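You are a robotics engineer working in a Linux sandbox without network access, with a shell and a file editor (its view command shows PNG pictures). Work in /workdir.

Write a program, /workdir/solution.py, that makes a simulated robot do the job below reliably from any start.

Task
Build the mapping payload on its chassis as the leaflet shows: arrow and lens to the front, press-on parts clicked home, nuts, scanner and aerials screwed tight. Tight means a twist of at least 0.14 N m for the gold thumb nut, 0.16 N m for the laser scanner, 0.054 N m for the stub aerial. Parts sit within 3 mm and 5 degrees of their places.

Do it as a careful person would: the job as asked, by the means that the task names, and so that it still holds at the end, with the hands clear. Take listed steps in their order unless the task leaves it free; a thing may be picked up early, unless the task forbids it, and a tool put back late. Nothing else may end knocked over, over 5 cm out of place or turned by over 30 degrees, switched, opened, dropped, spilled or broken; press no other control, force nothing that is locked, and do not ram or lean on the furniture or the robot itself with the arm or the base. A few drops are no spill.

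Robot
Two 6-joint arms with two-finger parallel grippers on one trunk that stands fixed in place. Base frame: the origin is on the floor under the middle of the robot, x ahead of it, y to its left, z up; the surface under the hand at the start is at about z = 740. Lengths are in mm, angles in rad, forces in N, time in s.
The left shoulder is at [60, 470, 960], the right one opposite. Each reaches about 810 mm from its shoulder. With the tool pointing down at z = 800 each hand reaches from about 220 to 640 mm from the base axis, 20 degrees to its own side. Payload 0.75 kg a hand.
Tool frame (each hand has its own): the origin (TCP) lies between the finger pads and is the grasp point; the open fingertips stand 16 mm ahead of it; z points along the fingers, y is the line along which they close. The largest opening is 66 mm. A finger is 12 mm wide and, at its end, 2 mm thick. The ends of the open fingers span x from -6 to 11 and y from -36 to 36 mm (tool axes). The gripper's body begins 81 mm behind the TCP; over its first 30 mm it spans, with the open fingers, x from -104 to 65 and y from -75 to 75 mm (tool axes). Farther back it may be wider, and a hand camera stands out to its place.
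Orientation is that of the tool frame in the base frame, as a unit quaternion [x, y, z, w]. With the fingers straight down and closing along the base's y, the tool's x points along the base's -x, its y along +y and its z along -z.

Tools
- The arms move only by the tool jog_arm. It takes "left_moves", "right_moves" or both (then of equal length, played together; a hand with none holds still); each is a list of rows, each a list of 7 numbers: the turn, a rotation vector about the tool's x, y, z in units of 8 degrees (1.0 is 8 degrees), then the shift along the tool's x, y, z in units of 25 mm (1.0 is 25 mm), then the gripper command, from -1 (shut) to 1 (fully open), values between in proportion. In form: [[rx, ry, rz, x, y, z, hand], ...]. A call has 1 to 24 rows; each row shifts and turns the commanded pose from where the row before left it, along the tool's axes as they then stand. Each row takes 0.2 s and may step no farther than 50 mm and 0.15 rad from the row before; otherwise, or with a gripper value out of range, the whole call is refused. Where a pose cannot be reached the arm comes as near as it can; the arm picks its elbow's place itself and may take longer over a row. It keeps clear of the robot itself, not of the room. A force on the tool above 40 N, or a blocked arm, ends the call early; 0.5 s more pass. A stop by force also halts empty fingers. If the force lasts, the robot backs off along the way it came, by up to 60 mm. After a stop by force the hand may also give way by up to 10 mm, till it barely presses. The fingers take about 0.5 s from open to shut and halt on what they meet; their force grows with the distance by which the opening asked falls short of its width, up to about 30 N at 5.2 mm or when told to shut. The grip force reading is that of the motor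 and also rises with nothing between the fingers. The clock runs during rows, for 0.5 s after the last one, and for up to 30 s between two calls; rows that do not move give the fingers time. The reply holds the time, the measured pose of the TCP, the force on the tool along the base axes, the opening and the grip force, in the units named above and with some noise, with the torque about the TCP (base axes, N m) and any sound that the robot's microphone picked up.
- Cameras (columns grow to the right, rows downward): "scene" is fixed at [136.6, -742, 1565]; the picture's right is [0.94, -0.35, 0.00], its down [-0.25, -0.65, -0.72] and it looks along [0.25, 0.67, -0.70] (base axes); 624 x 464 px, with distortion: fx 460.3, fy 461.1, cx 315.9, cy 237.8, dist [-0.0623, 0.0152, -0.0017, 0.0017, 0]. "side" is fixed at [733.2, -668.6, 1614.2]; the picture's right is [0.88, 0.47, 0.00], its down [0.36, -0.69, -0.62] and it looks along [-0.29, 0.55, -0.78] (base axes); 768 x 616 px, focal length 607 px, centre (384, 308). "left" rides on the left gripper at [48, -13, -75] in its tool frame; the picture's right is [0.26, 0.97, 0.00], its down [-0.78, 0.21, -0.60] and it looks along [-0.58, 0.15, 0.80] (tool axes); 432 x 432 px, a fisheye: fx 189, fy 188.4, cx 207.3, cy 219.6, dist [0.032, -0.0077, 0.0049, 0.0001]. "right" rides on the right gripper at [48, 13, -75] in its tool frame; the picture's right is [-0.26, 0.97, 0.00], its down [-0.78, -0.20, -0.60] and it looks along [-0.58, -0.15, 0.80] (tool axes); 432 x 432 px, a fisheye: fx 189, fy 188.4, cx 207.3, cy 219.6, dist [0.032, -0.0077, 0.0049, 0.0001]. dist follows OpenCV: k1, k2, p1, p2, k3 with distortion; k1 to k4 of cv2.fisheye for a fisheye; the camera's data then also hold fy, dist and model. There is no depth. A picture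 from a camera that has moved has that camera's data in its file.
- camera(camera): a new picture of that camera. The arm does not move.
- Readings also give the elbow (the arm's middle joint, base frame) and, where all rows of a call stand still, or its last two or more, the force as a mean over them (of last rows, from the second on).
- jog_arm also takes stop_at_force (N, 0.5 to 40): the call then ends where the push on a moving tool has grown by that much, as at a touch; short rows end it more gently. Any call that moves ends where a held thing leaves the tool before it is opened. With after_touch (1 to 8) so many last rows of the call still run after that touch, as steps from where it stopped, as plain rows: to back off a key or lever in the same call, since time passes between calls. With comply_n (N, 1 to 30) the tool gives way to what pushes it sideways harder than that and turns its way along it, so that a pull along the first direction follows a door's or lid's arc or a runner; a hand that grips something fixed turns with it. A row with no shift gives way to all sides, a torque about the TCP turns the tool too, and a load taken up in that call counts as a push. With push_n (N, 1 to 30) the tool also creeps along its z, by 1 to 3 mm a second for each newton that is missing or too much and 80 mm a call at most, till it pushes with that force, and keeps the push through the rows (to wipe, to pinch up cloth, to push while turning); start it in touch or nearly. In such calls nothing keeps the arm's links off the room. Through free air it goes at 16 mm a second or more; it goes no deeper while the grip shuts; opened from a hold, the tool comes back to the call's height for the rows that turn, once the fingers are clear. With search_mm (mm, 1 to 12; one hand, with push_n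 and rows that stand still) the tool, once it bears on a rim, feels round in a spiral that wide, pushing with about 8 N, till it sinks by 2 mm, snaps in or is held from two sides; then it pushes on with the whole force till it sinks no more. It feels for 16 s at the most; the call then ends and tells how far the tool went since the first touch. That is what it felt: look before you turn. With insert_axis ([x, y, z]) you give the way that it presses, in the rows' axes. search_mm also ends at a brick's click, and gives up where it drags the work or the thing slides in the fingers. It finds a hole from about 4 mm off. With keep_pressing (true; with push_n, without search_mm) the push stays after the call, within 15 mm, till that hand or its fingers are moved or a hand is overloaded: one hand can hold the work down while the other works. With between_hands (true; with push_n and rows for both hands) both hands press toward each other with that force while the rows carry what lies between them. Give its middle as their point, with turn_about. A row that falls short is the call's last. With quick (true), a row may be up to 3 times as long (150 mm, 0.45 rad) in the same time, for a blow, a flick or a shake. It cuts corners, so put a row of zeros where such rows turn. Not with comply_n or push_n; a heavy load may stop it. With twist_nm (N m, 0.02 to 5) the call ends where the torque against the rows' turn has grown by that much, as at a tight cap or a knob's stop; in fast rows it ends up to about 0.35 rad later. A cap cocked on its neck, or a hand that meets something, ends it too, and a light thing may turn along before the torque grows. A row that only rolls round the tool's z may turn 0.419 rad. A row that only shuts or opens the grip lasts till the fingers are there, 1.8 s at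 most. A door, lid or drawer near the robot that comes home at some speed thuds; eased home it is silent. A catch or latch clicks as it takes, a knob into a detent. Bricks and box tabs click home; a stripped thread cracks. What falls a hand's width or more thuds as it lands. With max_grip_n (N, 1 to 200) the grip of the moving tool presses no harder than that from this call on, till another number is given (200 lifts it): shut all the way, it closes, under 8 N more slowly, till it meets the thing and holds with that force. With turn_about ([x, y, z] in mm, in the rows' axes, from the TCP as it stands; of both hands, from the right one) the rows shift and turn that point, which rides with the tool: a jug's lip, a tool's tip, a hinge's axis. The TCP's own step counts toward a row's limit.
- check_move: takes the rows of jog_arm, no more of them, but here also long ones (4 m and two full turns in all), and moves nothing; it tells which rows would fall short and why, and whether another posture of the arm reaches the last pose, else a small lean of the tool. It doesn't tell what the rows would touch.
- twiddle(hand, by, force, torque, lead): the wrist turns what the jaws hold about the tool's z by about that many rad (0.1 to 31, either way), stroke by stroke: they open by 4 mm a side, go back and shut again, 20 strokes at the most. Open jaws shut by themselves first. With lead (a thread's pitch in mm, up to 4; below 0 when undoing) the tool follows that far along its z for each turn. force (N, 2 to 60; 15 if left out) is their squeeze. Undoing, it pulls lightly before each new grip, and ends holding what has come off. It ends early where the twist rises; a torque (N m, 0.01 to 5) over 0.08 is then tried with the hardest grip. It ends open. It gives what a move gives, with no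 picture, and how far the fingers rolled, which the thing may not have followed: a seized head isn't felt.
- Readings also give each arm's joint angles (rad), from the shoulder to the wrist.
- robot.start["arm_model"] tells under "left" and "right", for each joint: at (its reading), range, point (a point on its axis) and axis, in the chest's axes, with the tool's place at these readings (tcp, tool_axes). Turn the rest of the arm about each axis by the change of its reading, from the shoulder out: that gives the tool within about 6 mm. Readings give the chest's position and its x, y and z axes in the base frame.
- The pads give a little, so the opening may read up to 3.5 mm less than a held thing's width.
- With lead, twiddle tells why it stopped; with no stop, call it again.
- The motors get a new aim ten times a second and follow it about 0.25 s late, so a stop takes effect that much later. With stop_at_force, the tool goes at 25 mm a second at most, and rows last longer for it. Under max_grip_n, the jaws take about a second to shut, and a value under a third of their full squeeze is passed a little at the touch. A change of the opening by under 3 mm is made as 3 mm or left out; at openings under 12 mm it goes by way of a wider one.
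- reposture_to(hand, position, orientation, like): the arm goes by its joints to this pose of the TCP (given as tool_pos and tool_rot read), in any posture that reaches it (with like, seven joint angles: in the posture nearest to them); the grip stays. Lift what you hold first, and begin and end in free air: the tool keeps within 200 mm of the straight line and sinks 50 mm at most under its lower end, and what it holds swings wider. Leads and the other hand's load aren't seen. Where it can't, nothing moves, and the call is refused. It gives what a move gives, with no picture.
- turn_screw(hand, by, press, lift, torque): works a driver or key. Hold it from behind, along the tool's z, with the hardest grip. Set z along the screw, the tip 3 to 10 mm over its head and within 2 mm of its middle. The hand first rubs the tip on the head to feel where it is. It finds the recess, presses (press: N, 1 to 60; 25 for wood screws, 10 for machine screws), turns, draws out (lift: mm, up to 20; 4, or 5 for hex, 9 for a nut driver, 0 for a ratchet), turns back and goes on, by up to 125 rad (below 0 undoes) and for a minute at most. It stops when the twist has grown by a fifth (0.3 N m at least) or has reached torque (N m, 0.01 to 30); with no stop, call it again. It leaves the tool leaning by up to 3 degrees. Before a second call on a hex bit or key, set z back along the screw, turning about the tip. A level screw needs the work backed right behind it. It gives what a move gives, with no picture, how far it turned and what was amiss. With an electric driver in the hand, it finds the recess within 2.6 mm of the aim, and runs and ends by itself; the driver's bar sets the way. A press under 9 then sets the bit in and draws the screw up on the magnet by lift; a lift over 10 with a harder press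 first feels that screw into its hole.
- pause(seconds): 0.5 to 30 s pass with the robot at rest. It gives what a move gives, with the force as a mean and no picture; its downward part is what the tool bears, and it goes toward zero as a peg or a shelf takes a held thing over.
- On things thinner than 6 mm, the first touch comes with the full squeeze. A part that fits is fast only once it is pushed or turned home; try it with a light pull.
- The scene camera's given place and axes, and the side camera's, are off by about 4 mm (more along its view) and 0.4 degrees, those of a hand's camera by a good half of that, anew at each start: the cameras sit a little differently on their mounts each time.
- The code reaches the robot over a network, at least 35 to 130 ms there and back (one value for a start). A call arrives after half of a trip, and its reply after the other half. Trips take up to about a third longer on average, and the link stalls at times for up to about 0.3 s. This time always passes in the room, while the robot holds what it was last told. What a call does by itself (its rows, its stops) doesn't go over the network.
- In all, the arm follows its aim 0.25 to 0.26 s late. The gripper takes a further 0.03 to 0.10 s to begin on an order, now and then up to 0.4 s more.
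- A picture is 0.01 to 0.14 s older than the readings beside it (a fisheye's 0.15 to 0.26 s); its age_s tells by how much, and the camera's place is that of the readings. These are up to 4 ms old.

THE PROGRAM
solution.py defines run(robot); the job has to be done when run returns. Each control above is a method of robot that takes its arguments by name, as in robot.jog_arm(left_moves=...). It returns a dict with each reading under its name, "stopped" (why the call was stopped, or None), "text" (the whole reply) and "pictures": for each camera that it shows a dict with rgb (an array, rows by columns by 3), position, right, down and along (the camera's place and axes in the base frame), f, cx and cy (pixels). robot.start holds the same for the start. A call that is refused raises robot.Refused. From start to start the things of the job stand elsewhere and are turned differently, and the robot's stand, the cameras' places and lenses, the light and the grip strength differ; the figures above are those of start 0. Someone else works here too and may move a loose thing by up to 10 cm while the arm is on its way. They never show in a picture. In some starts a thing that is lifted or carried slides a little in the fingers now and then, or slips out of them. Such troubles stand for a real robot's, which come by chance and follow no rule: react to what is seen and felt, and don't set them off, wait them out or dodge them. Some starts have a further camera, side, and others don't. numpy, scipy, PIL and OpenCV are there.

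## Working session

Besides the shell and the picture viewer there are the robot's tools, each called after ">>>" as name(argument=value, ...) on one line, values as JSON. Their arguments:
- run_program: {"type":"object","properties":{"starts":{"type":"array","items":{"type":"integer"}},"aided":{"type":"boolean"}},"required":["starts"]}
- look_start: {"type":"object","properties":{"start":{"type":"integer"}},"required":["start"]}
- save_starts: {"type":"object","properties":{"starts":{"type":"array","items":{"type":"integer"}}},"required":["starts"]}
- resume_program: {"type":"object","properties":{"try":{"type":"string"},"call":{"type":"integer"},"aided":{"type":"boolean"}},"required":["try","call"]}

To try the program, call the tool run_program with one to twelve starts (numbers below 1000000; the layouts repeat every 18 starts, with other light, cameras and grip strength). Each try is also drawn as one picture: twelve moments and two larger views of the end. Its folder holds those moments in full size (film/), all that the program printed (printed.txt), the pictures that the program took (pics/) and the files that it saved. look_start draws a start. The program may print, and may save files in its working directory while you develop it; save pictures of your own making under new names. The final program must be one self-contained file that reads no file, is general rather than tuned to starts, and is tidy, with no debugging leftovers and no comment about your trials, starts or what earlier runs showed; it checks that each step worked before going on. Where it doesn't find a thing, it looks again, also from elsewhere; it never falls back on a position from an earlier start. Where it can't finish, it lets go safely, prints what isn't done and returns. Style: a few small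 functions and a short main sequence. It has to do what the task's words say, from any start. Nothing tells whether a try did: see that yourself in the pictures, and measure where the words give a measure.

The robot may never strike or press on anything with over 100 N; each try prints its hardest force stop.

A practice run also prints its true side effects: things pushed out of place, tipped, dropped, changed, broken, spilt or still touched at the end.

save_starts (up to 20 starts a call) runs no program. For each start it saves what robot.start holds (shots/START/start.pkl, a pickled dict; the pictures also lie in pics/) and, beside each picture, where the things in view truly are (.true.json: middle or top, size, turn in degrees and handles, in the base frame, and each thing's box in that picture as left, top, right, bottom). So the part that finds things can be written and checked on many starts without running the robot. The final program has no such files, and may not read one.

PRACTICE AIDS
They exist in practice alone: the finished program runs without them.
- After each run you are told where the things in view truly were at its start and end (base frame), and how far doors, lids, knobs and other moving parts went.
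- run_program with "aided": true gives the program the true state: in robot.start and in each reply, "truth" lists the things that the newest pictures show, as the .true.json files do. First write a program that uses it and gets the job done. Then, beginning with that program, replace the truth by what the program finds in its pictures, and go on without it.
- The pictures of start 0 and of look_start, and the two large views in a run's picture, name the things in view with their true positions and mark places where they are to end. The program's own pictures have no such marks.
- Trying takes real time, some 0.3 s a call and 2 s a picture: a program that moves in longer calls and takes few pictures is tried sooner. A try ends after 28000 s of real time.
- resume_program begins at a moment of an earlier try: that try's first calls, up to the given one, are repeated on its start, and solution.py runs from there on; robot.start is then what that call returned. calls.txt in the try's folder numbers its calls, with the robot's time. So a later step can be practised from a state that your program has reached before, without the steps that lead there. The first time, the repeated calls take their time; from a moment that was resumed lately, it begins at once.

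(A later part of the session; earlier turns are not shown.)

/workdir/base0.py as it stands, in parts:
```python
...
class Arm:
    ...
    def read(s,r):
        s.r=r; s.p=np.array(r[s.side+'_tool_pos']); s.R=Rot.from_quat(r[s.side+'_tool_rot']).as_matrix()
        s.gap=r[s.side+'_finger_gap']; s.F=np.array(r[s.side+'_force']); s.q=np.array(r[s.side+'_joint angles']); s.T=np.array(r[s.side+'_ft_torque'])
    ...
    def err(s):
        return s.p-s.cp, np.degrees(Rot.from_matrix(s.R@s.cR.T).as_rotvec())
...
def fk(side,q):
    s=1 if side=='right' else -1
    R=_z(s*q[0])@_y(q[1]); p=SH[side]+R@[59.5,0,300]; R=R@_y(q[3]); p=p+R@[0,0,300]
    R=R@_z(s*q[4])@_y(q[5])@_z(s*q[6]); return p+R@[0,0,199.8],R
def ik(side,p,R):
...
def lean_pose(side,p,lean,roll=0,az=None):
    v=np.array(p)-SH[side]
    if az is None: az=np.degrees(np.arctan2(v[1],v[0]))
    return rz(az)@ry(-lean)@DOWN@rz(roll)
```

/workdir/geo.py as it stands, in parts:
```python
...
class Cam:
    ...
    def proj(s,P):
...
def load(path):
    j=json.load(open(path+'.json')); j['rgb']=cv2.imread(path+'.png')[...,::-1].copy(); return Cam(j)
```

>>> run_program(starts=[5])

```text
start 5: the program ran to its end; ended at 43 s after 40 calls; force stops 0; side effects: none; picture: runs/004_start5/film.png
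truly, at the start (base frame, mm): sensor deck middle [631.0, 209.0, 774.0], turned -177.0 degrees; red heat sink middle [307.0, 165.0, 749.0], turned -165.0 degrees; orange motion sensor middle [383.0, 324.0, 750.0], turned -22.0 degrees; blue bridge middle [580.0, -388.0, 767.0], turned 177.0 degrees; blue damper middle [563.0, 376.0, 748.0], turned -157.0 degrees; blue damper middle [479.0, 286.0, 748.0], turned 4.0 degrees; blue damper middle [353.0, 283.0, 748.0], turned 11.0 degrees; blue damper middle [286.0, -111.0, 748.0], turned -52.0 degrees; computer board middle [304.0, 4.0, 748.0], turned -106.0 degrees; small fan middle [591.0, 463.0, 746.0], turned 144.0 degrees; white camera middle [547.0, -208.0, 751.0], turned 30.0 degrees; gold thumb nut middle [431.0, -270.0, 746.0], turned -97.0 degrees; gold thumb nut middle [337.0, -372.0, 746.0], turned -96.0 degrees; laser scanner middle [496.0, -502.0, 766.0], turned -126.0 degrees; red data drive middle [373.0, -248.0, 746.0], turned 0.0 degrees; stub aerial middle [472.0, -351.0, 787.0], turned -90.0 degrees
truly, at the end (base frame, mm): sensor deck middle [631.0, 209.0, 774.0], turned -177.0 degrees; red heat sink middle [307.0, 165.0, 749.0], turned -165.0 degrees; orange motion sensor middle [383.0, 324.0, 750.0], turned -22.0 degrees; blue bridge middle [580.0, -388.0, 767.0], turned 177.0 degrees; blue damper middle [563.0, 376.0, 748.0], turned -157.0 degrees; blue damper middle [479.0, 286.0, 748.0], turned 4.0 degrees; blue damper middle [353.0, 283.0, 748.0], turned 11.0 degrees; blue damper middle [286.0, -111.0, 748.0], turned -52.0 degrees; computer board middle [304.0, 4.0, 748.0], turned -106.0 degrees; small fan middle [591.0, 463.0, 746.0], turned 144.0 degrees; white camera middle [547.0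, -208.0, 751.0], turned 30.0 degrees; gold thumb nut middle [431.0, -270.0, 746.0], turned -97.0 degrees; gold thumb nut middle [337.0, -372.0, 746.0], turned -96.0 degrees; laser scanner middle [496.0, -502.0, 766.0], turned -126.0 degrees; red data drive middle [373.0, -248.0, 746.0], turned 0.0 degrees; stub aerial middle [472.0, -351.0, 787.0], turned -90.0 degrees
215 160 150 [ 674.31 -255.08  960.49] err [-1.31  1.68  1.41] [ 0.71  0.37 -0.08] [-16.   -5.8  -3.3]
215 80 150 [ 671.92 -172.26  953.9 ] err [  0.58  -0.34 -15.1 ] [-0.05  1.88 -0.17] [11.1  5.3  1. ]
215 0 160 [661.16 -98.55 952.15] err [ 0.84 -1.85  3.45] [0.33 0.5  0.06] [-11.8  -8.2  -1.6]
215 -80 170 [650.42 -27.11 942.25] err [ 2.08 -2.79  4.15] [ 0.43  0.45 -0.11] [-8.4 -6.3  0.6]
135 -80 160 [621.73 -24.5  882.87] err [2.37 0.3  6.03] [ 0.55 -0.2   0.04] [3.3 1.6 2.4]
135 0 150 [633.48 -96.55 889.18] err [ -4.58   0.55 -24.88] [-1.16  2.35 -0.06] [-0.7 -0.7 -3.3]
135 80 140 [ 644.6  -167.49  888.41] err [ -3.9    2.69 -24.21] [-0.43  2.15  0.24] [ 9.   5.4 -3.1]
135 160 140 [ 644.6  -247.49  888.41] err [ -3.6    1.89 -21.51] [-0.11  2.29 -0.16] [14.5  6.6 -0.8]
55 160 140 [ 603.77 -247.    817.13] err [ -4.97  -0.6  -18.63] [-0.22  2.04 -0.05] [10.   3.4 -3.6]
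55 80 140 [ 603.77 -167.    817.13] err [-0.67  1.3   1.67] [0.7  0.29 0.04] [-10.3  -7.6   1.7]
55 0 150 [594.31 -95.08 821.93] err [1.39 1.38 3.17] [ 0.32 -0.   -0.3 ] [-13.8 -10.8   0.9]
55 -80 160 [584.97 -22.63 824.36] err [ 0.93 -1.87  1.64] [ 0.1   0.08 -0.1 ] [-13.  -12.7   1.3]
215 160 160 [660.12  69.04 946.56] err [-1.12  0.76 -1.06] [-0.1   0.6   0.15] [-16.3  12.4  -2.3]
215 80 170 [651.57   4.1  935.73] err [0.13 1.1  3.97] [-0.32  0.06  0.45] [-1.1  0.   3. ]
135 80 160 [621.88   1.03 877.28] err [2.12 0.17 5.12] [-0.5  -0.21  0.18] [-0.8  1.3  1.1]
135 160 150 [631.9   67.29 884.62] err [ -4.8    1.01 -25.82] [ 1.17  1.91 -0.42] [ 5.1 -3.1 -3.1]
55 160 150 [595.42  65.65 824.3 ] err [ 3.28 -0.65  5.6 ] [-0.75 -0.33  0.06] [ 1.4 -0.2  2. ]
55 80 160 [584.04   3.39 815.35] err [1.36 0.01 0.75] [-0.03  0.36  0.39] [-12.3  11.9   0.4]
```

```bash
cd /workdir; ls runs/004_start5/pics/*.png | xargs -n1 basename | tr '\n' ' '; cat > leaf.py <<'E'
from geo import *
import glob
fs=[f[:-4] for f in sorted(glob.glob('runs/004_start5/pics/*t.png')) if '000_' not in f]
S=4
U,V=np.meshgrid(np.arange(230,-230,-1/S),np.arange(310,-10,-1/S))
P=np.array([622,-95,750])+U[...,None]*[0,1,0]+V[...,None]*[.5,0,.866]
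L=[]
for f in fs:
    c=load(f); uv=c.proj(P).astype(np.float32)
    im=cv2.remap(c.rgb,uv[...,0],uv[...,1],cv2.INTER_CUBIC)
    J=np.abs(np.gradient(uv[...,0],axis=1)*np.gradient(uv[...,1],axis=0)-np.gradient(uv[...,0],axis=0)*np.gradient(uv[...,1],axis=1))
    L.append((im,J))
np.save('/tmp/leaf.npy',np.array([l[0] for l in L])); np.save('/tmp/leafJ.npy',np.array([l[1][::4,::4] for l in L]))
cv2.imwrite('v/m.png',np.vstack([np.hstack([cv2.resize(L[i][0],None,fx=.45,fy=.45,interpolation=cv2.INTER_AREA) for i in r]) for r in ((6,3),(10,14))])[...,::-1])
E
python3 leaf.py
```

```text
000_left.png 000_right.png 000_scene.png 000_side.png 003_right.png 006_right.png 008_right.png 010_right.png 012_right.png 015_right.png 017_right.png 019_right.png 022_right.png 024_right.png 026_right.png 029_right.png 034_left.png 036_left.png 038_left.png 040_left.png 043_left.png 045_left.png 
```

View /workdir/v/m.png

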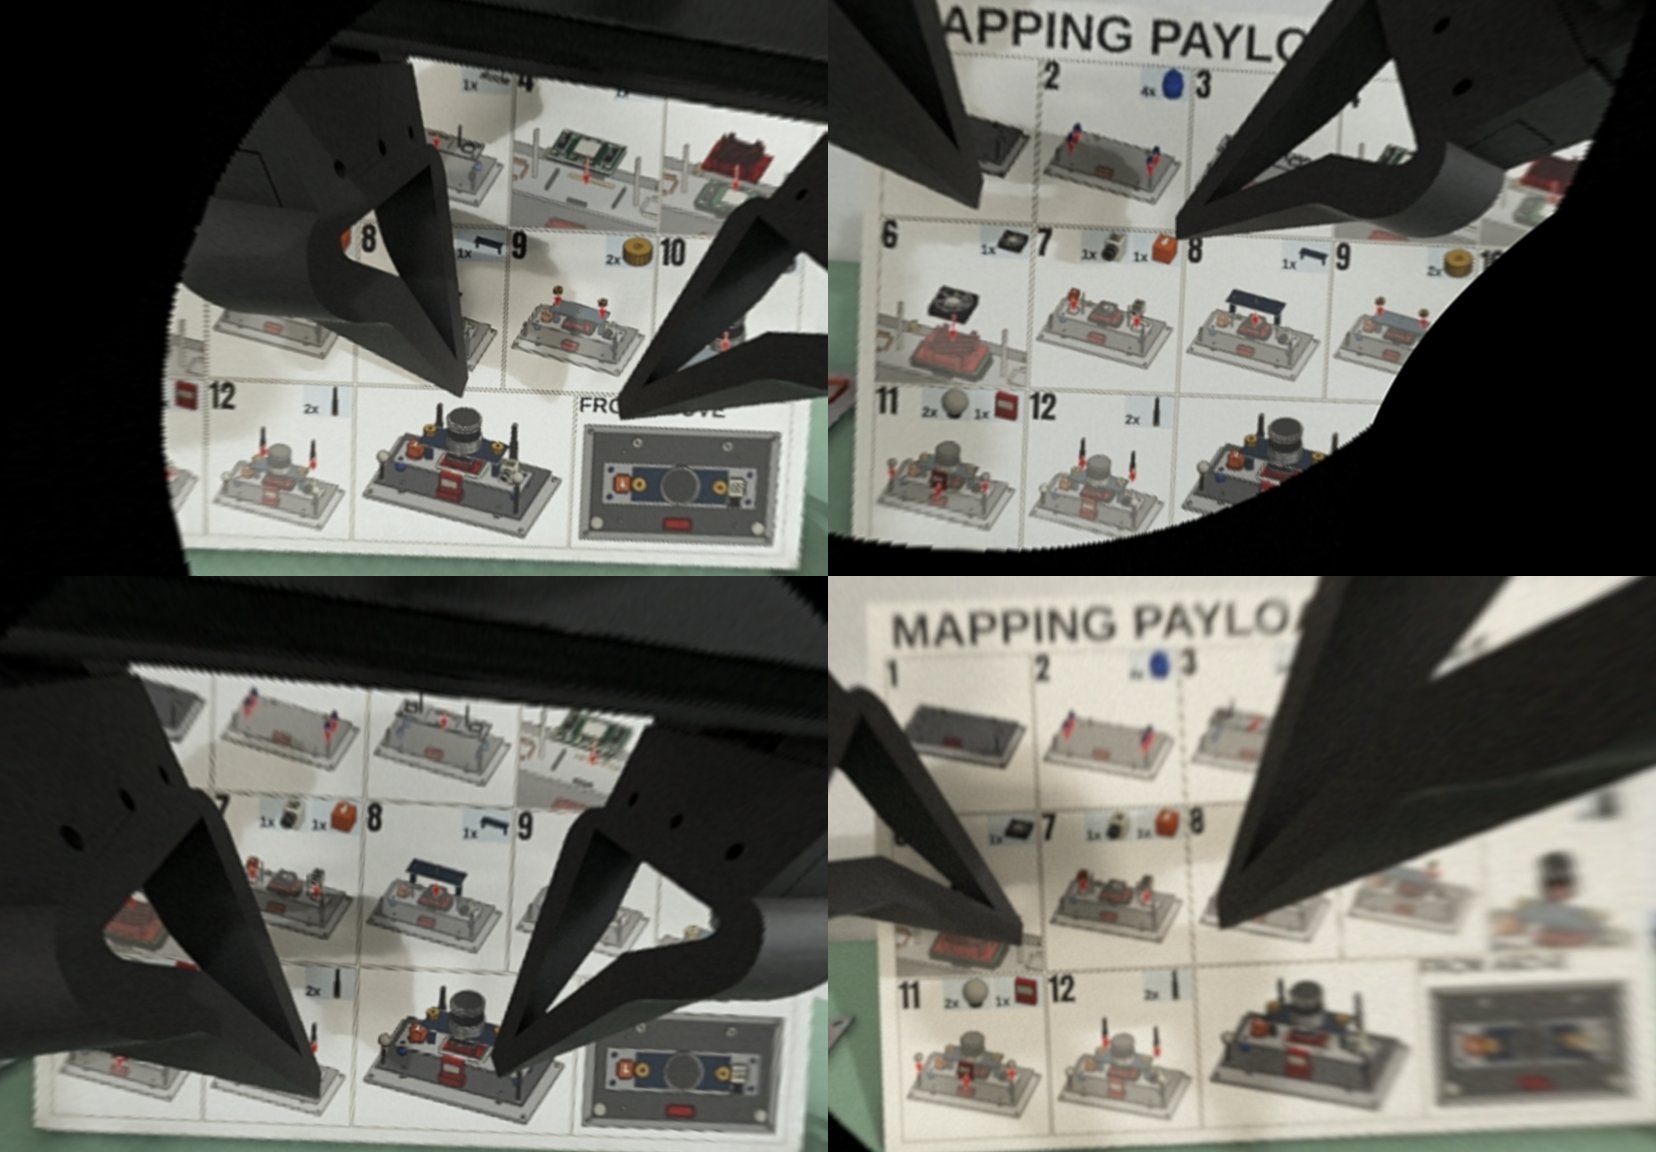

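```bash
cd /workdir; cat > leaf2.py <<'E'
from geo import *
import glob
fs=[f[:-4] for f in sorted(glob.glob('runs/004_start5/pics/*right.png')) if '000_' not in f]
raw=np.array([load(f).rgb for f in fs]); mask=(raw.max(0).max(-1)>70).astype(np.uint8); mask=cv2.erode(mask,np.ones((9,9)))
S=4
U,V=np.meshgrid(np.arange(230,-230,-1/S),np.arange(310,-10,-1/S))
P=np.array([622,-95,750])+U[...,None]*[0,1,0]+V[...,None]*[.5,0,.866]
L=[]
for f in fs:
    c=load(f); uv=c.proj(P).astype(np.float32)
    im=cv2.remap(c.rgb,uv[...,0],uv[...,1],cv2.INTER_LANCZOS4); m=cv2.remap(mask,uv[...,0],uv[...,1],cv2.INTER_NEAREST)
    J=np.abs(np.gradient(uv[...,0],axis=1)*np.gradient(uv[...,1],axis=0)-np.gradient(uv[...,0],axis=0)*np.gradient(uv[...,1],axis=1))
    L.append((im,m,J))
sift=cv2.SIFT_create(); K=[sift.detectAndCompute(cv2.cvtColor(l[0],cv2.COLOR_RGB2GRAY),l[1]) for l in L]
def H(i,j):
    ms=cv2.BFMatcher().knnMatch(K[i][1],K[j][1],k=2); g=[a for a,b in ms if a.distance<.7*b.distance]
    h,inl=cv2.findHomography(np.float32([K[i][0][a.queryIdx].pt for a in g]),np.float32([K[j][0][a.trainIdx].pt for a in g]),cv2.RANSAC,2.); return h,inl.sum()
ref=2; Hs={ref:np.eye(3)}; C={}
for i in range(len(L)):
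    for j in range(len(L)):
        if i!=j:
            try: C[i,j]=H(i,j)
            except: C[i,j]=(None,0)
while len(Hs)<len(L):
    i,j=max([(i,j) for i in range(len(L)) if i not in Hs for j in Hs],key=lambda k:C[k][1]); Hs[i]=Hs[j]@C[i,j][0]
sz=L[0][0].shape[1::-1]
W=[(cv2.warpPerspective(l[0],Hs[i],sz,flags=cv2.INTER_CUBIC).astype(np.float32),cv2.warpPerspective((l[1]*l[2]**3).astype(np.float32),Hs[i],sz)) for i,l in enumerate(L)]
for it in range(2):
    avg=sum(a*w[...,None] for a,w in W)/(sum(w for a,w in W)[...,None]+1e-12)
    g=cv2.cvtColor(avg.astype(np.uint8),cv2.COLOR_RGB2GRAY); yy,xx=np.mgrid[:sz[1],:sz[0]].astype(np.float32)
    for k,(a,w) in enumerate(W):
        a2=np.where(w[...,None]>0,a,avg)
        fl=cv2.calcOpticalFlowFarneback(g,cv2.cvtColor(a2.astype(np.uint8),cv2.COLOR_RGB2GRAY),None,.5,2,81,3,7,1.5,0)
        W[k]=(cv2.remap(a,xx+fl[...,0],yy+fl[...,1],cv2.INTER_CUBIC),cv2.erode(w,np.ones((7,7))))
avg=sum(a*w[...,None] for a,w in W)/(sum(w for a,w in W)[...,None]+1e-12)
avg=np.clip(avg+1.6*(avg-cv2.GaussianBlur(avg,(0,0),2.5)),0,255)
cv2.imwrite('v/leaflet.png',(255*(avg[...,::-1]/255)**.8).astype(np.uint8))
E
python3 leaf2.py
```

```text
(no output)
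```

View /workdir/v/leaflet.png

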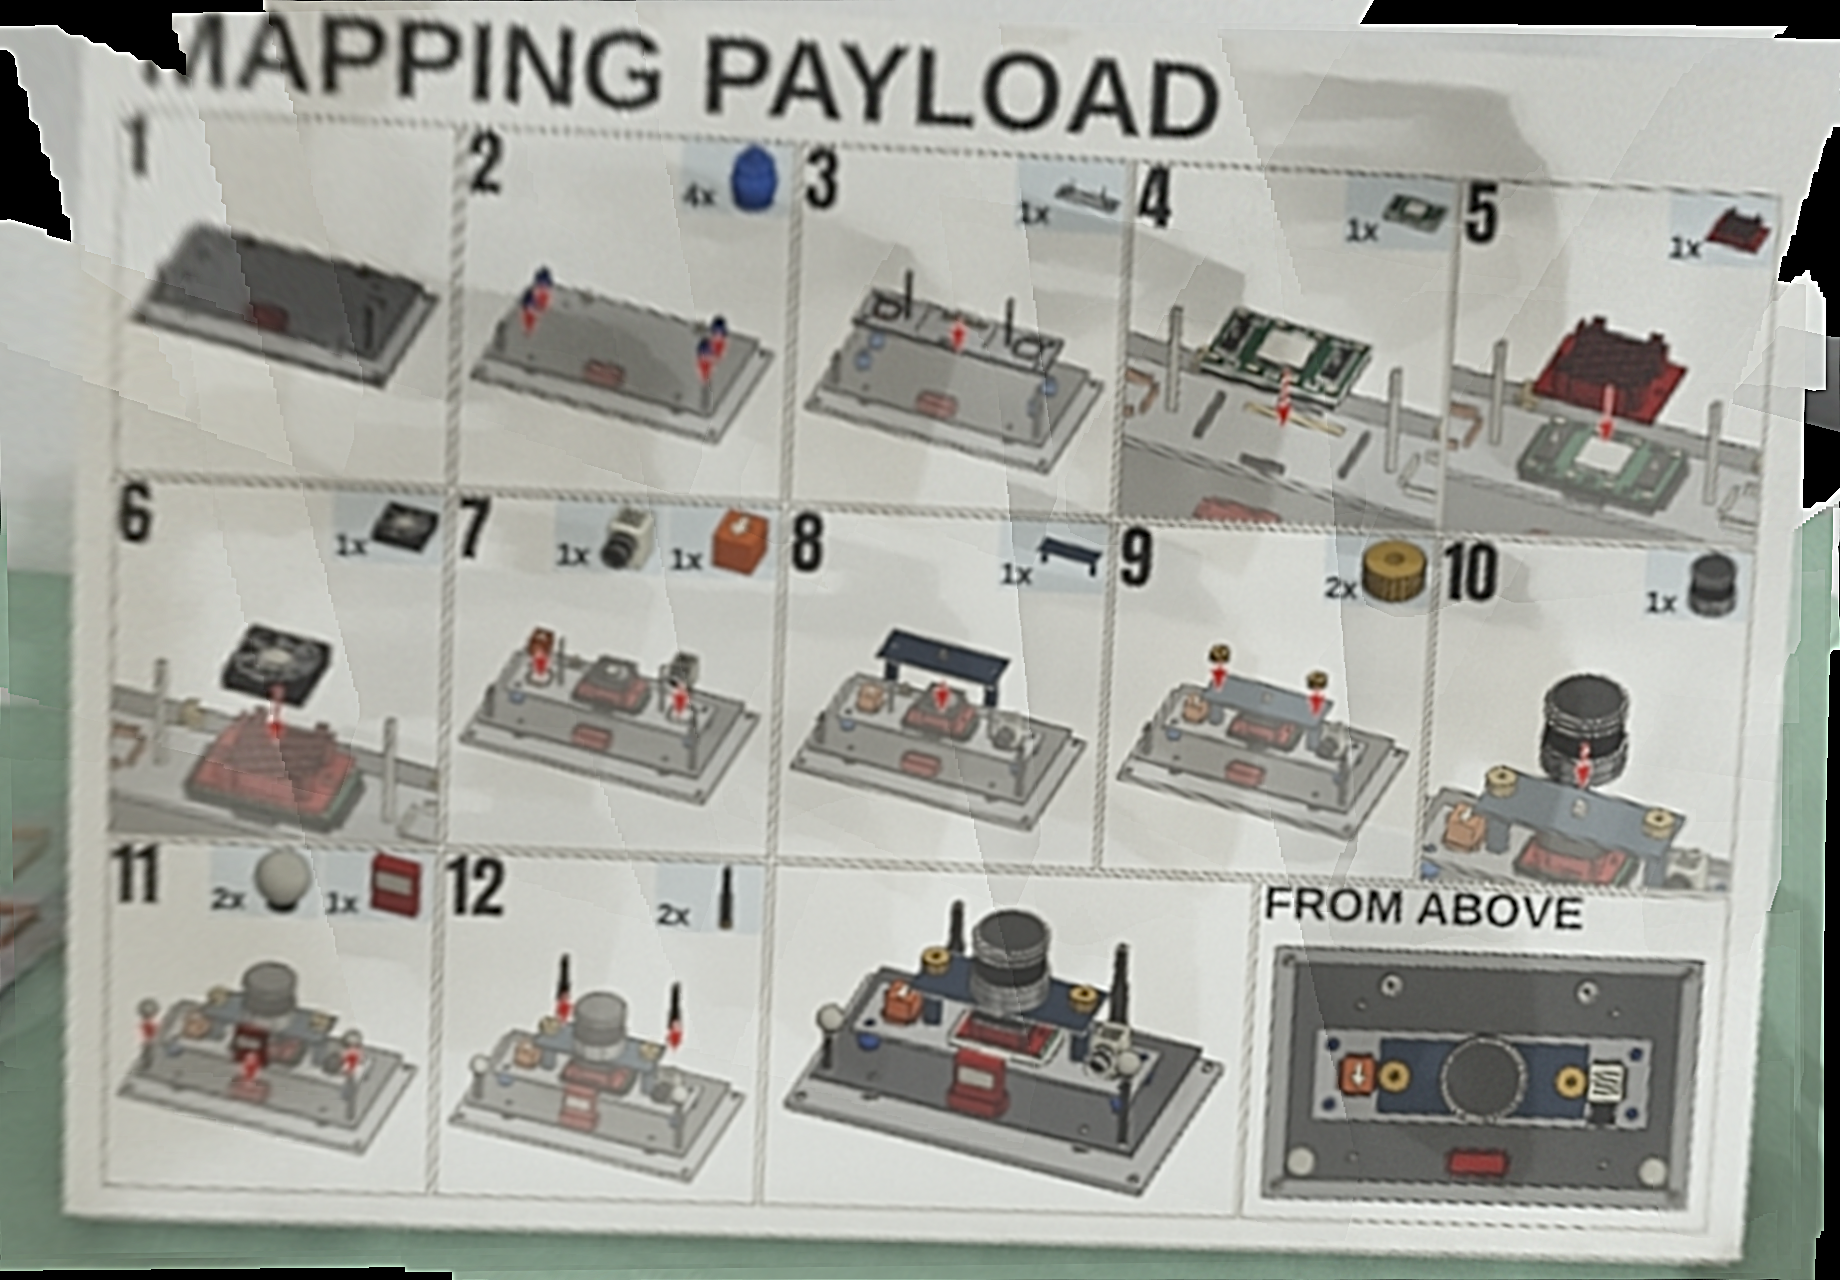

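```bash
cd /workdir
cat base0.py > solution.py; cat >> solution.py <<'E'
import time,os
def run(robot):
    print(os.cpu_count(),os.getcwd(),time.time())
    t0=time.time()
    A=[Arm(robot,'left'),Arm(robot,'right')]
    log=[]; rng=np.random.default_rng(0)
    def go(qs,n=1,still=0):
        rows={}
        for a,q in zip(A,qs):
            rr=[]
            for i in range(n):
                p,R=fk(a.side,a.qc+(q-a.qc)*(i+1)/n); rr+=a.rows(p,R,1,1e9,1e9); a.cp,a.cR=p,R
            a.qc=q.copy(); rows[a.side+'_moves']=rr+[[0,0,0,0,0,0,1]]*still
        r=robot.jog_arm(**rows)
        if r['stopped']: print(r['stopped'])
        log.append(([q.copy() for q in qs],n,still,{k:v for k,v in r.items() if k not in('pictures','text')}))
        return r
    for a,sg in zip(A,(1,-1)):
        p=np.array([450,sg*130,900.]); R=lean_pose(a.side,p,25)
        r=robot.reposture_to(hand=a.side,position=list(p),orientation=list(Rot.from_matrix(R).as_quat())); a.read(r); a.cp,a.cR=p,R; a.qc=ik(a.side,p,R)
        print(r['text'][-500:]); print(a.err(),a.qc,a.q)
    q0=[a.qc.copy() for a in A]
    m=np.array([1,1,0,1,1,1,1.])
    seq=list(np.arange(0,60,5))+list(np.arange(60,-60,-5))+list(np.arange(-60,1,5))
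    for j in (0,1,3):
        for v in seq[::2]:
            e=np.zeros(7); e[j]=v*1e-3; e[{0:4,1:5,3:6}[j]]=v*1e-3
            go([q+e for q in q0],1,2)
    print('t',time.time()-t0,len(log))
    for k in range(40):
        go([q+m*rng.uniform(-.06,.06,7) for q in q0],int(rng.choice([4,8])),2)
    for k in range(3): r=go([a.qc for a in A],1,10)
    print(r['text'])
    print('t',time.time()-t0,len(log))
    t0=time.time()
    for k in range(3): robot.camera(camera='left')
    print('t',time.time()-t0); t0=time.time()
    for k in range(3): robot.camera(camera='scene')
    print('t',time.time()-t0,time.time())
    pickle.dump(log,open('log.pkl','wb'))
E
```

```text
(no output)
```

>>> run_program(starts=[5,6,8])

```text
start 5: the program ran to its end; ended at 190 s after 126 calls; force stops 0; side effects: none; picture: runs/005_start5/film.png
truly, at the start (base frame, mm): sensor deck middle [631.0, 209.0, 774.0], turned -177.0 degrees; red heat sink middle [307.0, 165.0, 749.0], turned -165.0 degrees; orange motion sensor middle [383.0, 324.0, 750.0], turned -22.0 degrees; blue bridge middle [580.0, -388.0, 767.0], turned 177.0 degrees; blue damper middle [563.0, 376.0, 748.0], turned -157.0 degrees; blue damper middle [479.0, 286.0, 748.0], turned 4.0 degrees; blue damper middle [353.0, 283.0, 748.0], turned 11.0 degrees; blue damper middle [286.0, -111.0, 748.0], turned -52.0 degrees; computer board middle [304.0, 4.0, 748.0], turned -106.0 degrees; small fan middle [591.0, 463.0, 746.0], turned 144.0 degrees; white camera middle [547.0, -208.0, 751.0], turned 30.0 degrees; gold thumb nut middle [431.0, -270.0, 746.0], turned -97.0 degrees; gold thumb nut middle [337.0, -372.0, 746.0], turned -96.0 degrees; laser scanner middle [496.0, -502.0, 766.0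], turned -126.0 degrees; red data drive middle [373.0, -248.0, 746.0], turned 0.0 degrees; stub aerial middle [472.0, -351.0, 787.0], turned -90.0 degrees
truly, at the end (base frame, mm): sensor deck middle [631.0, 209.0, 774.0], turned -177.0 degrees; red heat sink middle [307.0, 165.0, 749.0], turned -165.0 degrees; orange motion sensor middle [383.0, 324.0, 750.0], turned -22.0 degrees; blue bridge middle [580.0, -388.0, 767.0], turned 177.0 degrees; blue damper middle [563.0, 376.0, 748.0], turned -157.0 degrees; blue damper middle [479.0, 286.0, 748.0], turned 4.0 degrees; blue damper middle [353.0, 283.0, 748.0], turned 11.0 degrees; blue damper middle [286.0, -111.0, 748.0], turned -52.0 degrees; computer board middle [304.0, 4.0, 748.0], turned -106.0 degrees; small fan middle [591.0, 463.0, 746.0], turned 144.0 degrees; white camera middle [547.0, -208.0, 751.0], turned 30.0 degrees; gold thumb nut middle [431.0, -270.0, 746.0], turned -97.0 degrees; gold thumb nut middle [337.0, -372.0, 746.0], turned -96.0 degrees; laser scanner middle [496.0, -502.0, 766.0], turned -126.0 degrees; red data drive middle [373.0, -248.0, 746.0], turned 0.0 degrees; stub aerial middle [472.0, -351.0, 787.0], turned -90.0 degrees
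2 /workdir/runs/005_start5 1798148391.4605799
0.0
left_joint angles: [0.719, 0.38, 0.0, 1.662, 0.0, 0.674, -0.002]
left_elbow: [185.8, 360.0, 1216.0]
right_tool_pos: [342.0, -90.7, 990.7]
right_tool_rot: [-0.001, 1.0, -0.004, -0.004]
right_force: [3.0, 3.7, 2.0]
right_ft_torque: [-0.1, 0.15, 0.03]
right_finger_gap: 66.0
right_finger_force: 0.1
right_joint angles: [0.93, 0.415, 0.0, 1.222, 0.0, 1.515, 0.929]
right_elbow: [165.1, -329.0, 1209.9]
chest position: [-0.0, 0.0, 959.8]
chest axes: [[1.0, 0.0, 0.0], [0.0, 1.0, 0.0], [0.0, 0.0, 1.0]]
(array([-1. , -0.4, -1.4]), array([ 0.28,  0.35, -0.13])) [ 0.72  0.38  0.    1.67  0.    0.66 -0.  ] [ 0.72  0.38  0.    1.66  0.    0.67 -0.  ]
oint angles: [0.717, 0.38, 0.0, 1.662, 0.002, 0.672, -0.002]
left_elbow: [185.8, 360.0, 1216.0]
right_tool_pos: [446.5, -130.6, 879.8]
right_tool_rot: [-0.344, 0.919, 0.068, 0.182]
right_force: [6.4, 6.7, -0.8]
right_ft_torque: [-0.06, 0.19, -0.03]
right_finger_gap: 66.0
right_finger_force: 0.1
right_joint angles: [0.721, 0.417, 0.0, 1.662, -0.003, 0.672, 0.007]
right_elbow: [192.0, -354.0, 1210.0]
chest position: [-0.0, 0.0, 959.8]
chest axes: [[1.0, 0.0, 0.0], [0.0, 1.0, 0.0], [0.0, 0.0, 1.0]]
(array([ -3.5,  -0.6, -20.2]), array([-1.72,  1.95, -0.04])) [ 0.72  0.38  0.    1.67  0.    0.66 -0.  ] [ 0.72  0.42  0.    1.66 -0.    0.67  0.01]
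t 44.97178030014038 75
clock: 189.0
left_tool_pos: [460.6, 120.0, 928.8]
left_tool_rot: [0.361, 0.898, -0.078, 0.238]
left_force: [-0.6, 0.4, -0.5]
left_mean force: [-1.12, 1.05, -0.48]
left_ft_torque: [0.09, 0.1, -0.03]
left_finger_gap: 66.0
left_finger_force: 0.0
left_joint angles: [0.723, 0.353, 0.0, 1.621, -0.019, 0.665, -0.03]
left_elbow: [180.2, 365.1, 1221.1]
right_tool_pos: [442.7, -147.0, 881.5]
right_tool_rot: [-0.337, 0.922, 0.064, 0.181]
right_force: [3.3, 3.0, -2.6]
right_mean force: [3.53, 3.5, -2.99]
right_ft_torque: [0.05, -0.11, 0.02]
right_finger_gap: 66.0
right_finger_force: 0.1
right_joint angles: [0.703, 0.379, 0.0, 1.717, -0.009, 0.66, 0.009]
right_elbow: [186.9, -363.0, 1216.9]
left joints allow a turn about the tool's z of: [2.967, -2.967]
right joints allow a turn about the tool's z of: [2.967, -2.967]
chest position: [-0.0, 0.0, 959.8]
chest axes: [[1.0, 0.0, 0.0], [0.0, 1.0, 0.0], [0.0, 0.0, 1.0]]
t 91.72090697288513 118
t 1.7063941955566406
t 1.5965650081634521 1798148486.4845486

start 6: the program ran to its end; ended at 192 s after 126 calls; force stops 0; side effects: none; picture: runs/005_start6/film.png
truly, at the start (base frame, mm): sensor deck middle [616.0, 322.0, 771.0], turned 89.0 degrees; red heat sink middle [341.0, 262.0, 749.0], turned 42.0 degrees; orange motion sensor middle [434.0, 271.0, 750.0], turned 25.0 degrees; blue bridge middle [615.0, -339.0, 767.0], turned 81.0 degrees; blue damper middle [307.0, 114.0, 748.0], turned 92.0 degrees; blue damper middle [428.0, 405.0, 748.0], turned 98.0 degrees; blue damper middle [565.0, 84.0, 748.0], turned 10.0 degrees; blue damper middle [609.0, 41.0, 748.0], turned -172.0 degrees; computer board middle [308.0, -38.0, 748.0], turned 19.0 degrees; small fan middle [228.0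, 120.0, 746.0], turned -96.0 degrees; white camera middle [513.0, -322.0, 751.0], turned -97.0 degrees; gold thumb nut middle [421.0, -224.0, 746.0], turned 168.0 degrees; gold thumb nut middle [324.0, -261.0, 746.0], turned -121.0 degrees; laser scanner middle [317.0, -329.0, 766.0], turned -58.0 degrees; red data drive middle [238.0, -430.0, 746.0], turned -52.0 degrees; stub aerial middle [472.0, -301.0, 787.0], turned -90.0 degrees
truly, at the end (base frame, mm): sensor deck middle [616.0, 322.0, 771.0], turned 89.0 degrees; red heat sink middle [341.0, 262.0, 749.0], turned 42.0 degrees; orange motion sensor middle [434.0, 271.0, 750.0], turned 25.0 degrees; blue bridge middle [615.0, -339.0, 767.0], turned 81.0 degrees; blue damper middle [307.0, 114.0, 748.0], turned 92.0 degrees; blue damper middle [428.0, 405.0, 748.0], turned 98.0 degrees; blue damper middle [565.0, 84.0, 748.0], turned 10.0 degrees; blue damper middle [609.0, 41.0, 748.0], turned -172.0 degrees; computer board middle [308.0, -38.0, 748.0], turned 19.0 degrees; small fan middle [228.0, 120.0, 746.0], turned -96.0 degrees; white camera middle [513.0, -322.0, 751.0], turned -97.0 degrees; gold thumb nut middle [421.0, -224.0, 746.0], turned 168.0 degrees; gold thumb nut middle [324.0, -261.0, 746.0], turned -121.0 degrees; laser scanner middle [317.0, -329.0, 766.0], turned -58.0 degrees; red data drive middle [238.0, -430.0, 746.0], turned -52.0 degrees; stub aerial middle [472.0, -301.0, 787.0], turned -90.0 degrees
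2 /workdir/runs/005_start6 1798148392.7922044
joint angles: [0.719, 0.393, 0.0, 1.663, 0.003, 0.668, -0.002]
left_elbow: [188.0, 358.1, 1213.8]
right_tool_pos: [302.9, -183.6, 1115.6]
right_tool_rot: [-0.001, 1.0, -0.004, -0.004]
right_force: [-0.9, -1.8, -2.2]
right_ft_torque: [0.08, 0.01, 0.01]
right_finger_gap: 66.0
right_finger_force: 0.2
right_joint angles: [0.867, 0.082, 0.0, 1.285, 0.0, 1.787, 0.864]
right_elbow: [113.9, -406.0, 1254.1]
chest position: [0.0, -0.2, 960.1]
chest axes: [[1.0, 0.0, 0.0], [0.0, 1.0, 0.0], [0.0, 0.0, 1.0]]
(array([-1.7,  0.2, -8.2]), array([ 0.7 ,  0.82, -0.09])) [ 0.72  0.38  0.    1.67  0.    0.66 -0.  ] [ 0.72  0.39  0.    1.66  0.    0.67 -0.  ]
_joint angles: [0.717, 0.393, 0.0, 1.665, 0.003, 0.667, -0.003]
left_elbow: [188.0, 358.1, 1213.8]
right_tool_pos: [448.9, -129.2, 899.1]
right_tool_rot: [-0.343, 0.915, 0.075, 0.2]
right_force: [1.4, 1.6, 4.1]
right_ft_torque: [-0.11, 0.18, -0.02]
right_finger_gap: 66.0
right_finger_force: 0.0
right_joint angles: [0.721, 0.379, 0.0, 1.663, -0.003, 0.668, 0.005]
right_elbow: [185.0, -360.0, 1216.8]
chest position: [0.0, -0.2, 960.1]
chest axes: [[1.0, 0.0, 0.0], [0.0, 1.0, 0.0], [0.0, 0.0, 1.0]]
(array([-1.1,  0.8, -0.9]), array([-0.22,  0.26,  0.02])) [ 0.72  0.38  0.    1.67  0.    0.66 -0.  ] [ 0.72  0.38  0.    1.66 -0.    0.67  0.01]
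t 46.41188645362854 75
clock: 191.7
left_tool_pos: [461.6, 120.8, 928.0]
left_tool_rot: [0.361, 0.899, -0.076, 0.236]
left_force: [-0.2, 0.4, -0.8]
left_mean force: [-1.24, 1.16, -1.21]
left_ft_torque: [0.1, 0.06, -0.02]
left_finger_gap: 66.0
left_finger_force: 0.0
left_joint angles: [0.721, 0.356, 0.0, 1.618, -0.019, 0.668, -0.031]
left_elbow: [180.1, 364.3, 1220.9]
right_tool_pos: [442.7, -147.1, 881.6]
right_tool_rot: [-0.335, 0.922, 0.064, 0.183]
right_force: [4.2, 3.3, -3.8]
right_mean force: [4.4, 3.94, -2.89]
right_ft_torque: [0.08, -0.08, -0.04]
right_finger_gap: 66.0
right_finger_force: 0.1
right_joint angles: [0.703, 0.377, 0.0, 1.721, -0.012, 0.654, 0.014]
right_elbow: [186.1, -363.0, 1217.0]
left joints allow a turn about the tool's z of: [2.967, -2.967]
right joints allow a turn about the tool's z of: [2.967, -2.967]
chest position: [0.0, -0.2, 960.1]
chest axes: [[1.0, 0.0, 0.0], [0.0, 1.0, 0.0], [0.0, 0.0, 1.0]]
t 94.09712743759155 118
t 1.8416128158569336
t 1.9867048263549805 1798148490.7178075

start 8: the program ran to its end; ended at 184 s after 126 calls; force stops 0; side effects: none; picture: runs/005_start8/film.png
truly, at the start (base frame, mm): sensor deck middle [528.0, 402.0, 783.0], turned 92.0 degrees; red heat sink middle [424.0, 345.0, 749.0], turned 40.0 degrees; orange motion sensor middle [342.0, 450.0, 750.0], turned -161.0 degrees; blue bridge middle [714.0, -199.0, 767.0], turned 96.0 degrees; blue damper middle [421.0, 257.0, 748.0], turned -148.0 degrees; blue damper middle [316.0, 79.0, 748.0], turned 31.0 degrees; blue damper middle [345.0, -62.0, 748.0], turned 153.0 degrees; blue damper middle [337.0, 28.0, 748.0], turned -119.0 degrees; computer board middle [573.0, 122.0, 748.0], turned -62.0 degrees; small fan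 middle [629.0, 325.0, 746.0], turned 52.0 degrees; white camera middle [585.0, -204.0, 751.0], turned -148.0 degrees; gold thumb nut middle [437.0, -113.0, 746.0], turned -77.0 degrees; gold thumb nut middle [534.0, -326.0, 746.0], turned 24.0 degrees; laser scanner middle [330.0, -317.0, 766.0], turned -115.0 degrees; red data drive middle [411.0, -196.0, 746.0], turned -174.0 degrees; stub aerial middle [472.0, -251.0, 787.0], turned -90.0 degrees
truly, at the end (base frame, mm): sensor deck middle [528.0, 402.0, 783.0], turned 92.0 degrees; red heat sink middle [424.0, 345.0, 749.0], turned 40.0 degrees; orange motion sensor middle [342.0, 450.0, 750.0], turned -161.0 degrees; blue bridge middle [714.0, -199.0, 767.0], turned 96.0 degrees; blue damper middle [421.0, 257.0, 748.0], turned -148.0 degrees; blue damper middle [316.0, 79.0, 748.0], turned 31.0 degrees; blue damper middle [345.0, -62.0, 748.0], turned 153.0 degrees; blue damper middle [337.0, 28.0, 748.0], turned -119.0 degrees; computer board middle [573.0, 122.0, 748.0], turned -62.0 degrees; small fan middle [629.0, 325.0, 746.0], turned 52.0 degrees; white camera middle [585.0, -204.0, 751.0], turned -148.0 degrees; gold thumb nut middle [437.0, -113.0, 746.0], turned -77.0 degrees; gold thumb nut middle [534.0, -326.0, 746.0], turned 24.0 degrees; laser scanner middle [330.0, -317.0, 766.0], turned -115.0 degrees; red data drive middle [411.0, -196.0, 746.0], turned -174.0 degrees; stub aerial middle [472.0, -251.0, 787.0], turned -90.0 degrees
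2 /workdir/runs/005_start8 1798148391.0548782
.0
left_joint angles: [0.712, 0.379, 0.0, 1.662, 0.002, 0.674, -0.002]
left_elbow: [186.1, 361.2, 1217.0]
right_tool_pos: [341.2, -94.8, 1014.0]
right_tool_rot: [0.0, 1.0, -0.004, -0.003]
right_force: [3.0, 4.3, 2.5]
right_ft_torque: [-0.15, 0.12, 0.0]
right_finger_gap: 66.0
right_finger_force: 0.0
right_joint angles: [0.927, 0.398, 0.0, 1.173, 0.0, 1.583, 0.927]
right_elbow: [162.8, -333.1, 1212.8]
chest position: [0.0, 0.2, 960.0]
chest axes: [[1.0, 0.0, 0.0], [0.0, 1.0, 0.0], [0.0, 0.0, 1.0]]
(array([ 0.8,  1.9, -0.7]), array([0.22, 0.4 , 0.22])) [ 0.72  0.38  0.    1.67  0.    0.66 -0.  ] [ 0.71  0.38  0.    1.66  0.    0.67 -0.  ]
t_joint angles: [0.712, 0.38, 0.0, 1.663, 0.002, 0.674, -0.002]
left_elbow: [186.1, 361.2, 1217.0]
right_tool_pos: [448.1, -129.1, 892.5]
right_tool_rot: [-0.341, 0.917, 0.072, 0.191]
right_force: [4.1, 4.4, 2.0]
right_ft_torque: [-0.12, 0.19, -0.02]
right_finger_gap: 66.0
right_finger_force: 0.0
right_joint angles: [0.721, 0.394, 0.0, 1.655, -0.003, 0.681, 0.01]
right_elbow: [187.9, -357.1, 1213.9]
chest position: [0.0, 0.2, 960.0]
chest axes: [[1.0, 0.0, 0.0], [0.0, 1.0, 0.0], [0.0, 0.0, 1.0]]
(array([-1.9,  0.9, -7.5]), array([-0.86,  1.15, -0.26])) [ 0.72  0.38  0.    1.67  0.    0.66 -0.  ] [ 0.72  0.39  0.    1.66 -0.    0.68  0.01]
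t 44.39844632148743 75
clock: 183.8
left_tool_pos: [461.1, 121.4, 926.8]
left_tool_rot: [0.36, 0.9, -0.076, 0.233]
left_force: [-0.4, 2.1, -1.7]
left_mean force: [-0.94, 1.15, -1.85]
left_ft_torque: [-0.04, -0.05, 0.01]
left_finger_gap: 66.0
left_finger_force: 0.1
left_joint angles: [0.719, 0.356, 0.0, 1.618, -0.017, 0.672, -0.031]
left_elbow: [181.1, 364.0, 1220.1]
right_tool_pos: [442.6, -147.0, 881.2]
right_tool_rot: [-0.337, 0.922, 0.064, 0.182]
right_force: [2.3, 4.2, -2.9]
right_mean force: [4.0, 4.0, -2.99]
right_ft_torque: [0.03, -0.18, 0.04]
right_finger_gap: 66.0
right_finger_force: 0.1
right_joint angles: [0.703, 0.377, 0.0, 1.721, -0.009, 0.658, 0.009]
right_elbow: [186.0, -363.0, 1217.1]
left joints allow a turn about the tool's z of: [2.967, -2.967]
right joints allow a turn about the tool's z of: [2.967, -2.967]
chest position: [0.0, 0.2, 960.0]
chest axes: [[1.0, 0.0, 0.0], [0.0, 1.0, 0.0], [0.0, 0.0, 1.0]]
t 90.35196471214294 118
t 1.8557863235473633
t 1.9105818271636963 1798148485.1733294
```

```bash
cd /workdir; cat > plot.py <<'E'
import numpy as np, cv2
COL=[(200,0,0),(0,140,0),(0,0,220),(0,150,200),(180,0,180),(150,150,0),(0,0,0),(120,120,120)]
def panel(series,w=400,h=260,title='',line=True):
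    im=np.full((h,w,3),255,np.uint8)
    xs=np.concatenate([np.asarray(s[0],float) for s in series]); ys=np.concatenate([np.asarray(s[1],float) for s in series])
    x0,x1,y0,y1=np.nanmin(xs),np.nanmax(xs),np.nanmin(ys),np.nanmax(ys); x1+=1e-9; y1+=1e-9
    f=lambda x,y:(int(45+(x-x0)/(x1-x0)*(w-55)),int(h-22-(y-y0)/(y1-y0)*(h-42)))
    def ticks(a,b):
        st=10**np.floor(np.log10((b-a)/2.5)); st*=[k for k in (1,2,5,10) if (b-a)/st/k<=7][0]; return np.arange(np.ceil(a/st),np.floor(b/st)+1)*st
    for t in ticks(x0,x1): cv2.line(im,f(t,y0),f(t,y1),(225,)*3); cv2.putText(im,'%g'%round(t,6),(f(t,y0)[0]-10,h-6),0,.38,(0,0,0))
    for t in ticks(y0,y1): cv2.line(im,f(x0,t),f(x1,t),(225,)*3); cv2.putText(im,'%g'%round(t,6),(2,f(x0,t)[1]+4),0,.38,(0,0,0))
    for i,s in enumerate(series):
        P=[f(a,b) for a,b in zip(s[0],s[1]) if np.isfinite(b)]
        for p in P: cv2.circle(im,p,2,COL[i%8],-1)
        if line:
            for p,q in zip(P,P[1:]): cv2.line(im,p,q,COL[i%8],1,cv2.LINE_AA)
    cv2.putText(im,title,(50,13),0,.45,(0,0,0)); return im
def grid(ims,n,path='v/m.png'):
    h=max(i.shape[0] for i in ims); w=max(i.shape[1] for i in ims)
    ims=[np.pad(i,((0,h-i.shape[0]),(0,w-i.shape[1]),(0,0))) for i in ims]; ims+=[ims[0]*0]*(-len(ims)%n)
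    cv2.imwrite(path,np.vstack([np.hstack(ims[i:i+n]) for i in range(0,len(ims),n)]))
E
cat > a1.py <<'E'
from base0 import *
from plot import *
def jac(side,q):
    p,R=fk(side,q); J=np.zeros((6,7))
    for j in (0,1,3,4,5,6):
        e=np.zeros(7); e[j]=1e-6; p2,R2=fk(side,q+e); J[:3,j]=(p2-p)/1e-3; J[3:,j]=Rot.from_matrix(R2@R.T).as_rotvec()/1e-6
    return J
if __name__=='__main__':
  ims=[];ims2=[]
  D={}
  for s in (5,6,8):
    log=pickle.load(open(f'runs/005_start{s}/log.pkl','rb'))
    for k,side in enumerate(('left','right')):
        qc=np.array([l[0][k] for l in log]); q=np.array([l[3][side+'_joint angles'] for l in log])
        tau=np.array([jac(side,qq).T@np.r_[l[3][side+'_mean force'],l[3][side+'_ft_torque']] for qq,l in zip(q,log)])
        D[s,side]=qc,q,tau
  print(np.diff([l[3]['clock'] for l in log])[:10])
  for j in (0,1,3,4,5,6):
    sl=slice(*{0:(0,26),4:(0,26),1:(25,51),5:(25,51),3:(50,75),6:(50,75)}[j])
    ims.append(panel([((d[0][sl,j]-d[0][0,j])*1e3,(d[1][sl,j]-d[0][sl,j])*1e3) for d in D.values()],title=f'j{j} q-qc vs qc'))
    ims2.append(panel([((d[1][:,j]-d[0][:,j])*1e3,d[2][:,j]) for d in D.values()],title=f'j{j} tau vs q-qc',line=False))
  grid(ims+ims2,3)
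E
python3 a1.py
```

```text
[1.1 1.2 1.1 1.3 1.1 1.2 1.1 1.2 1.1 1.1]
```

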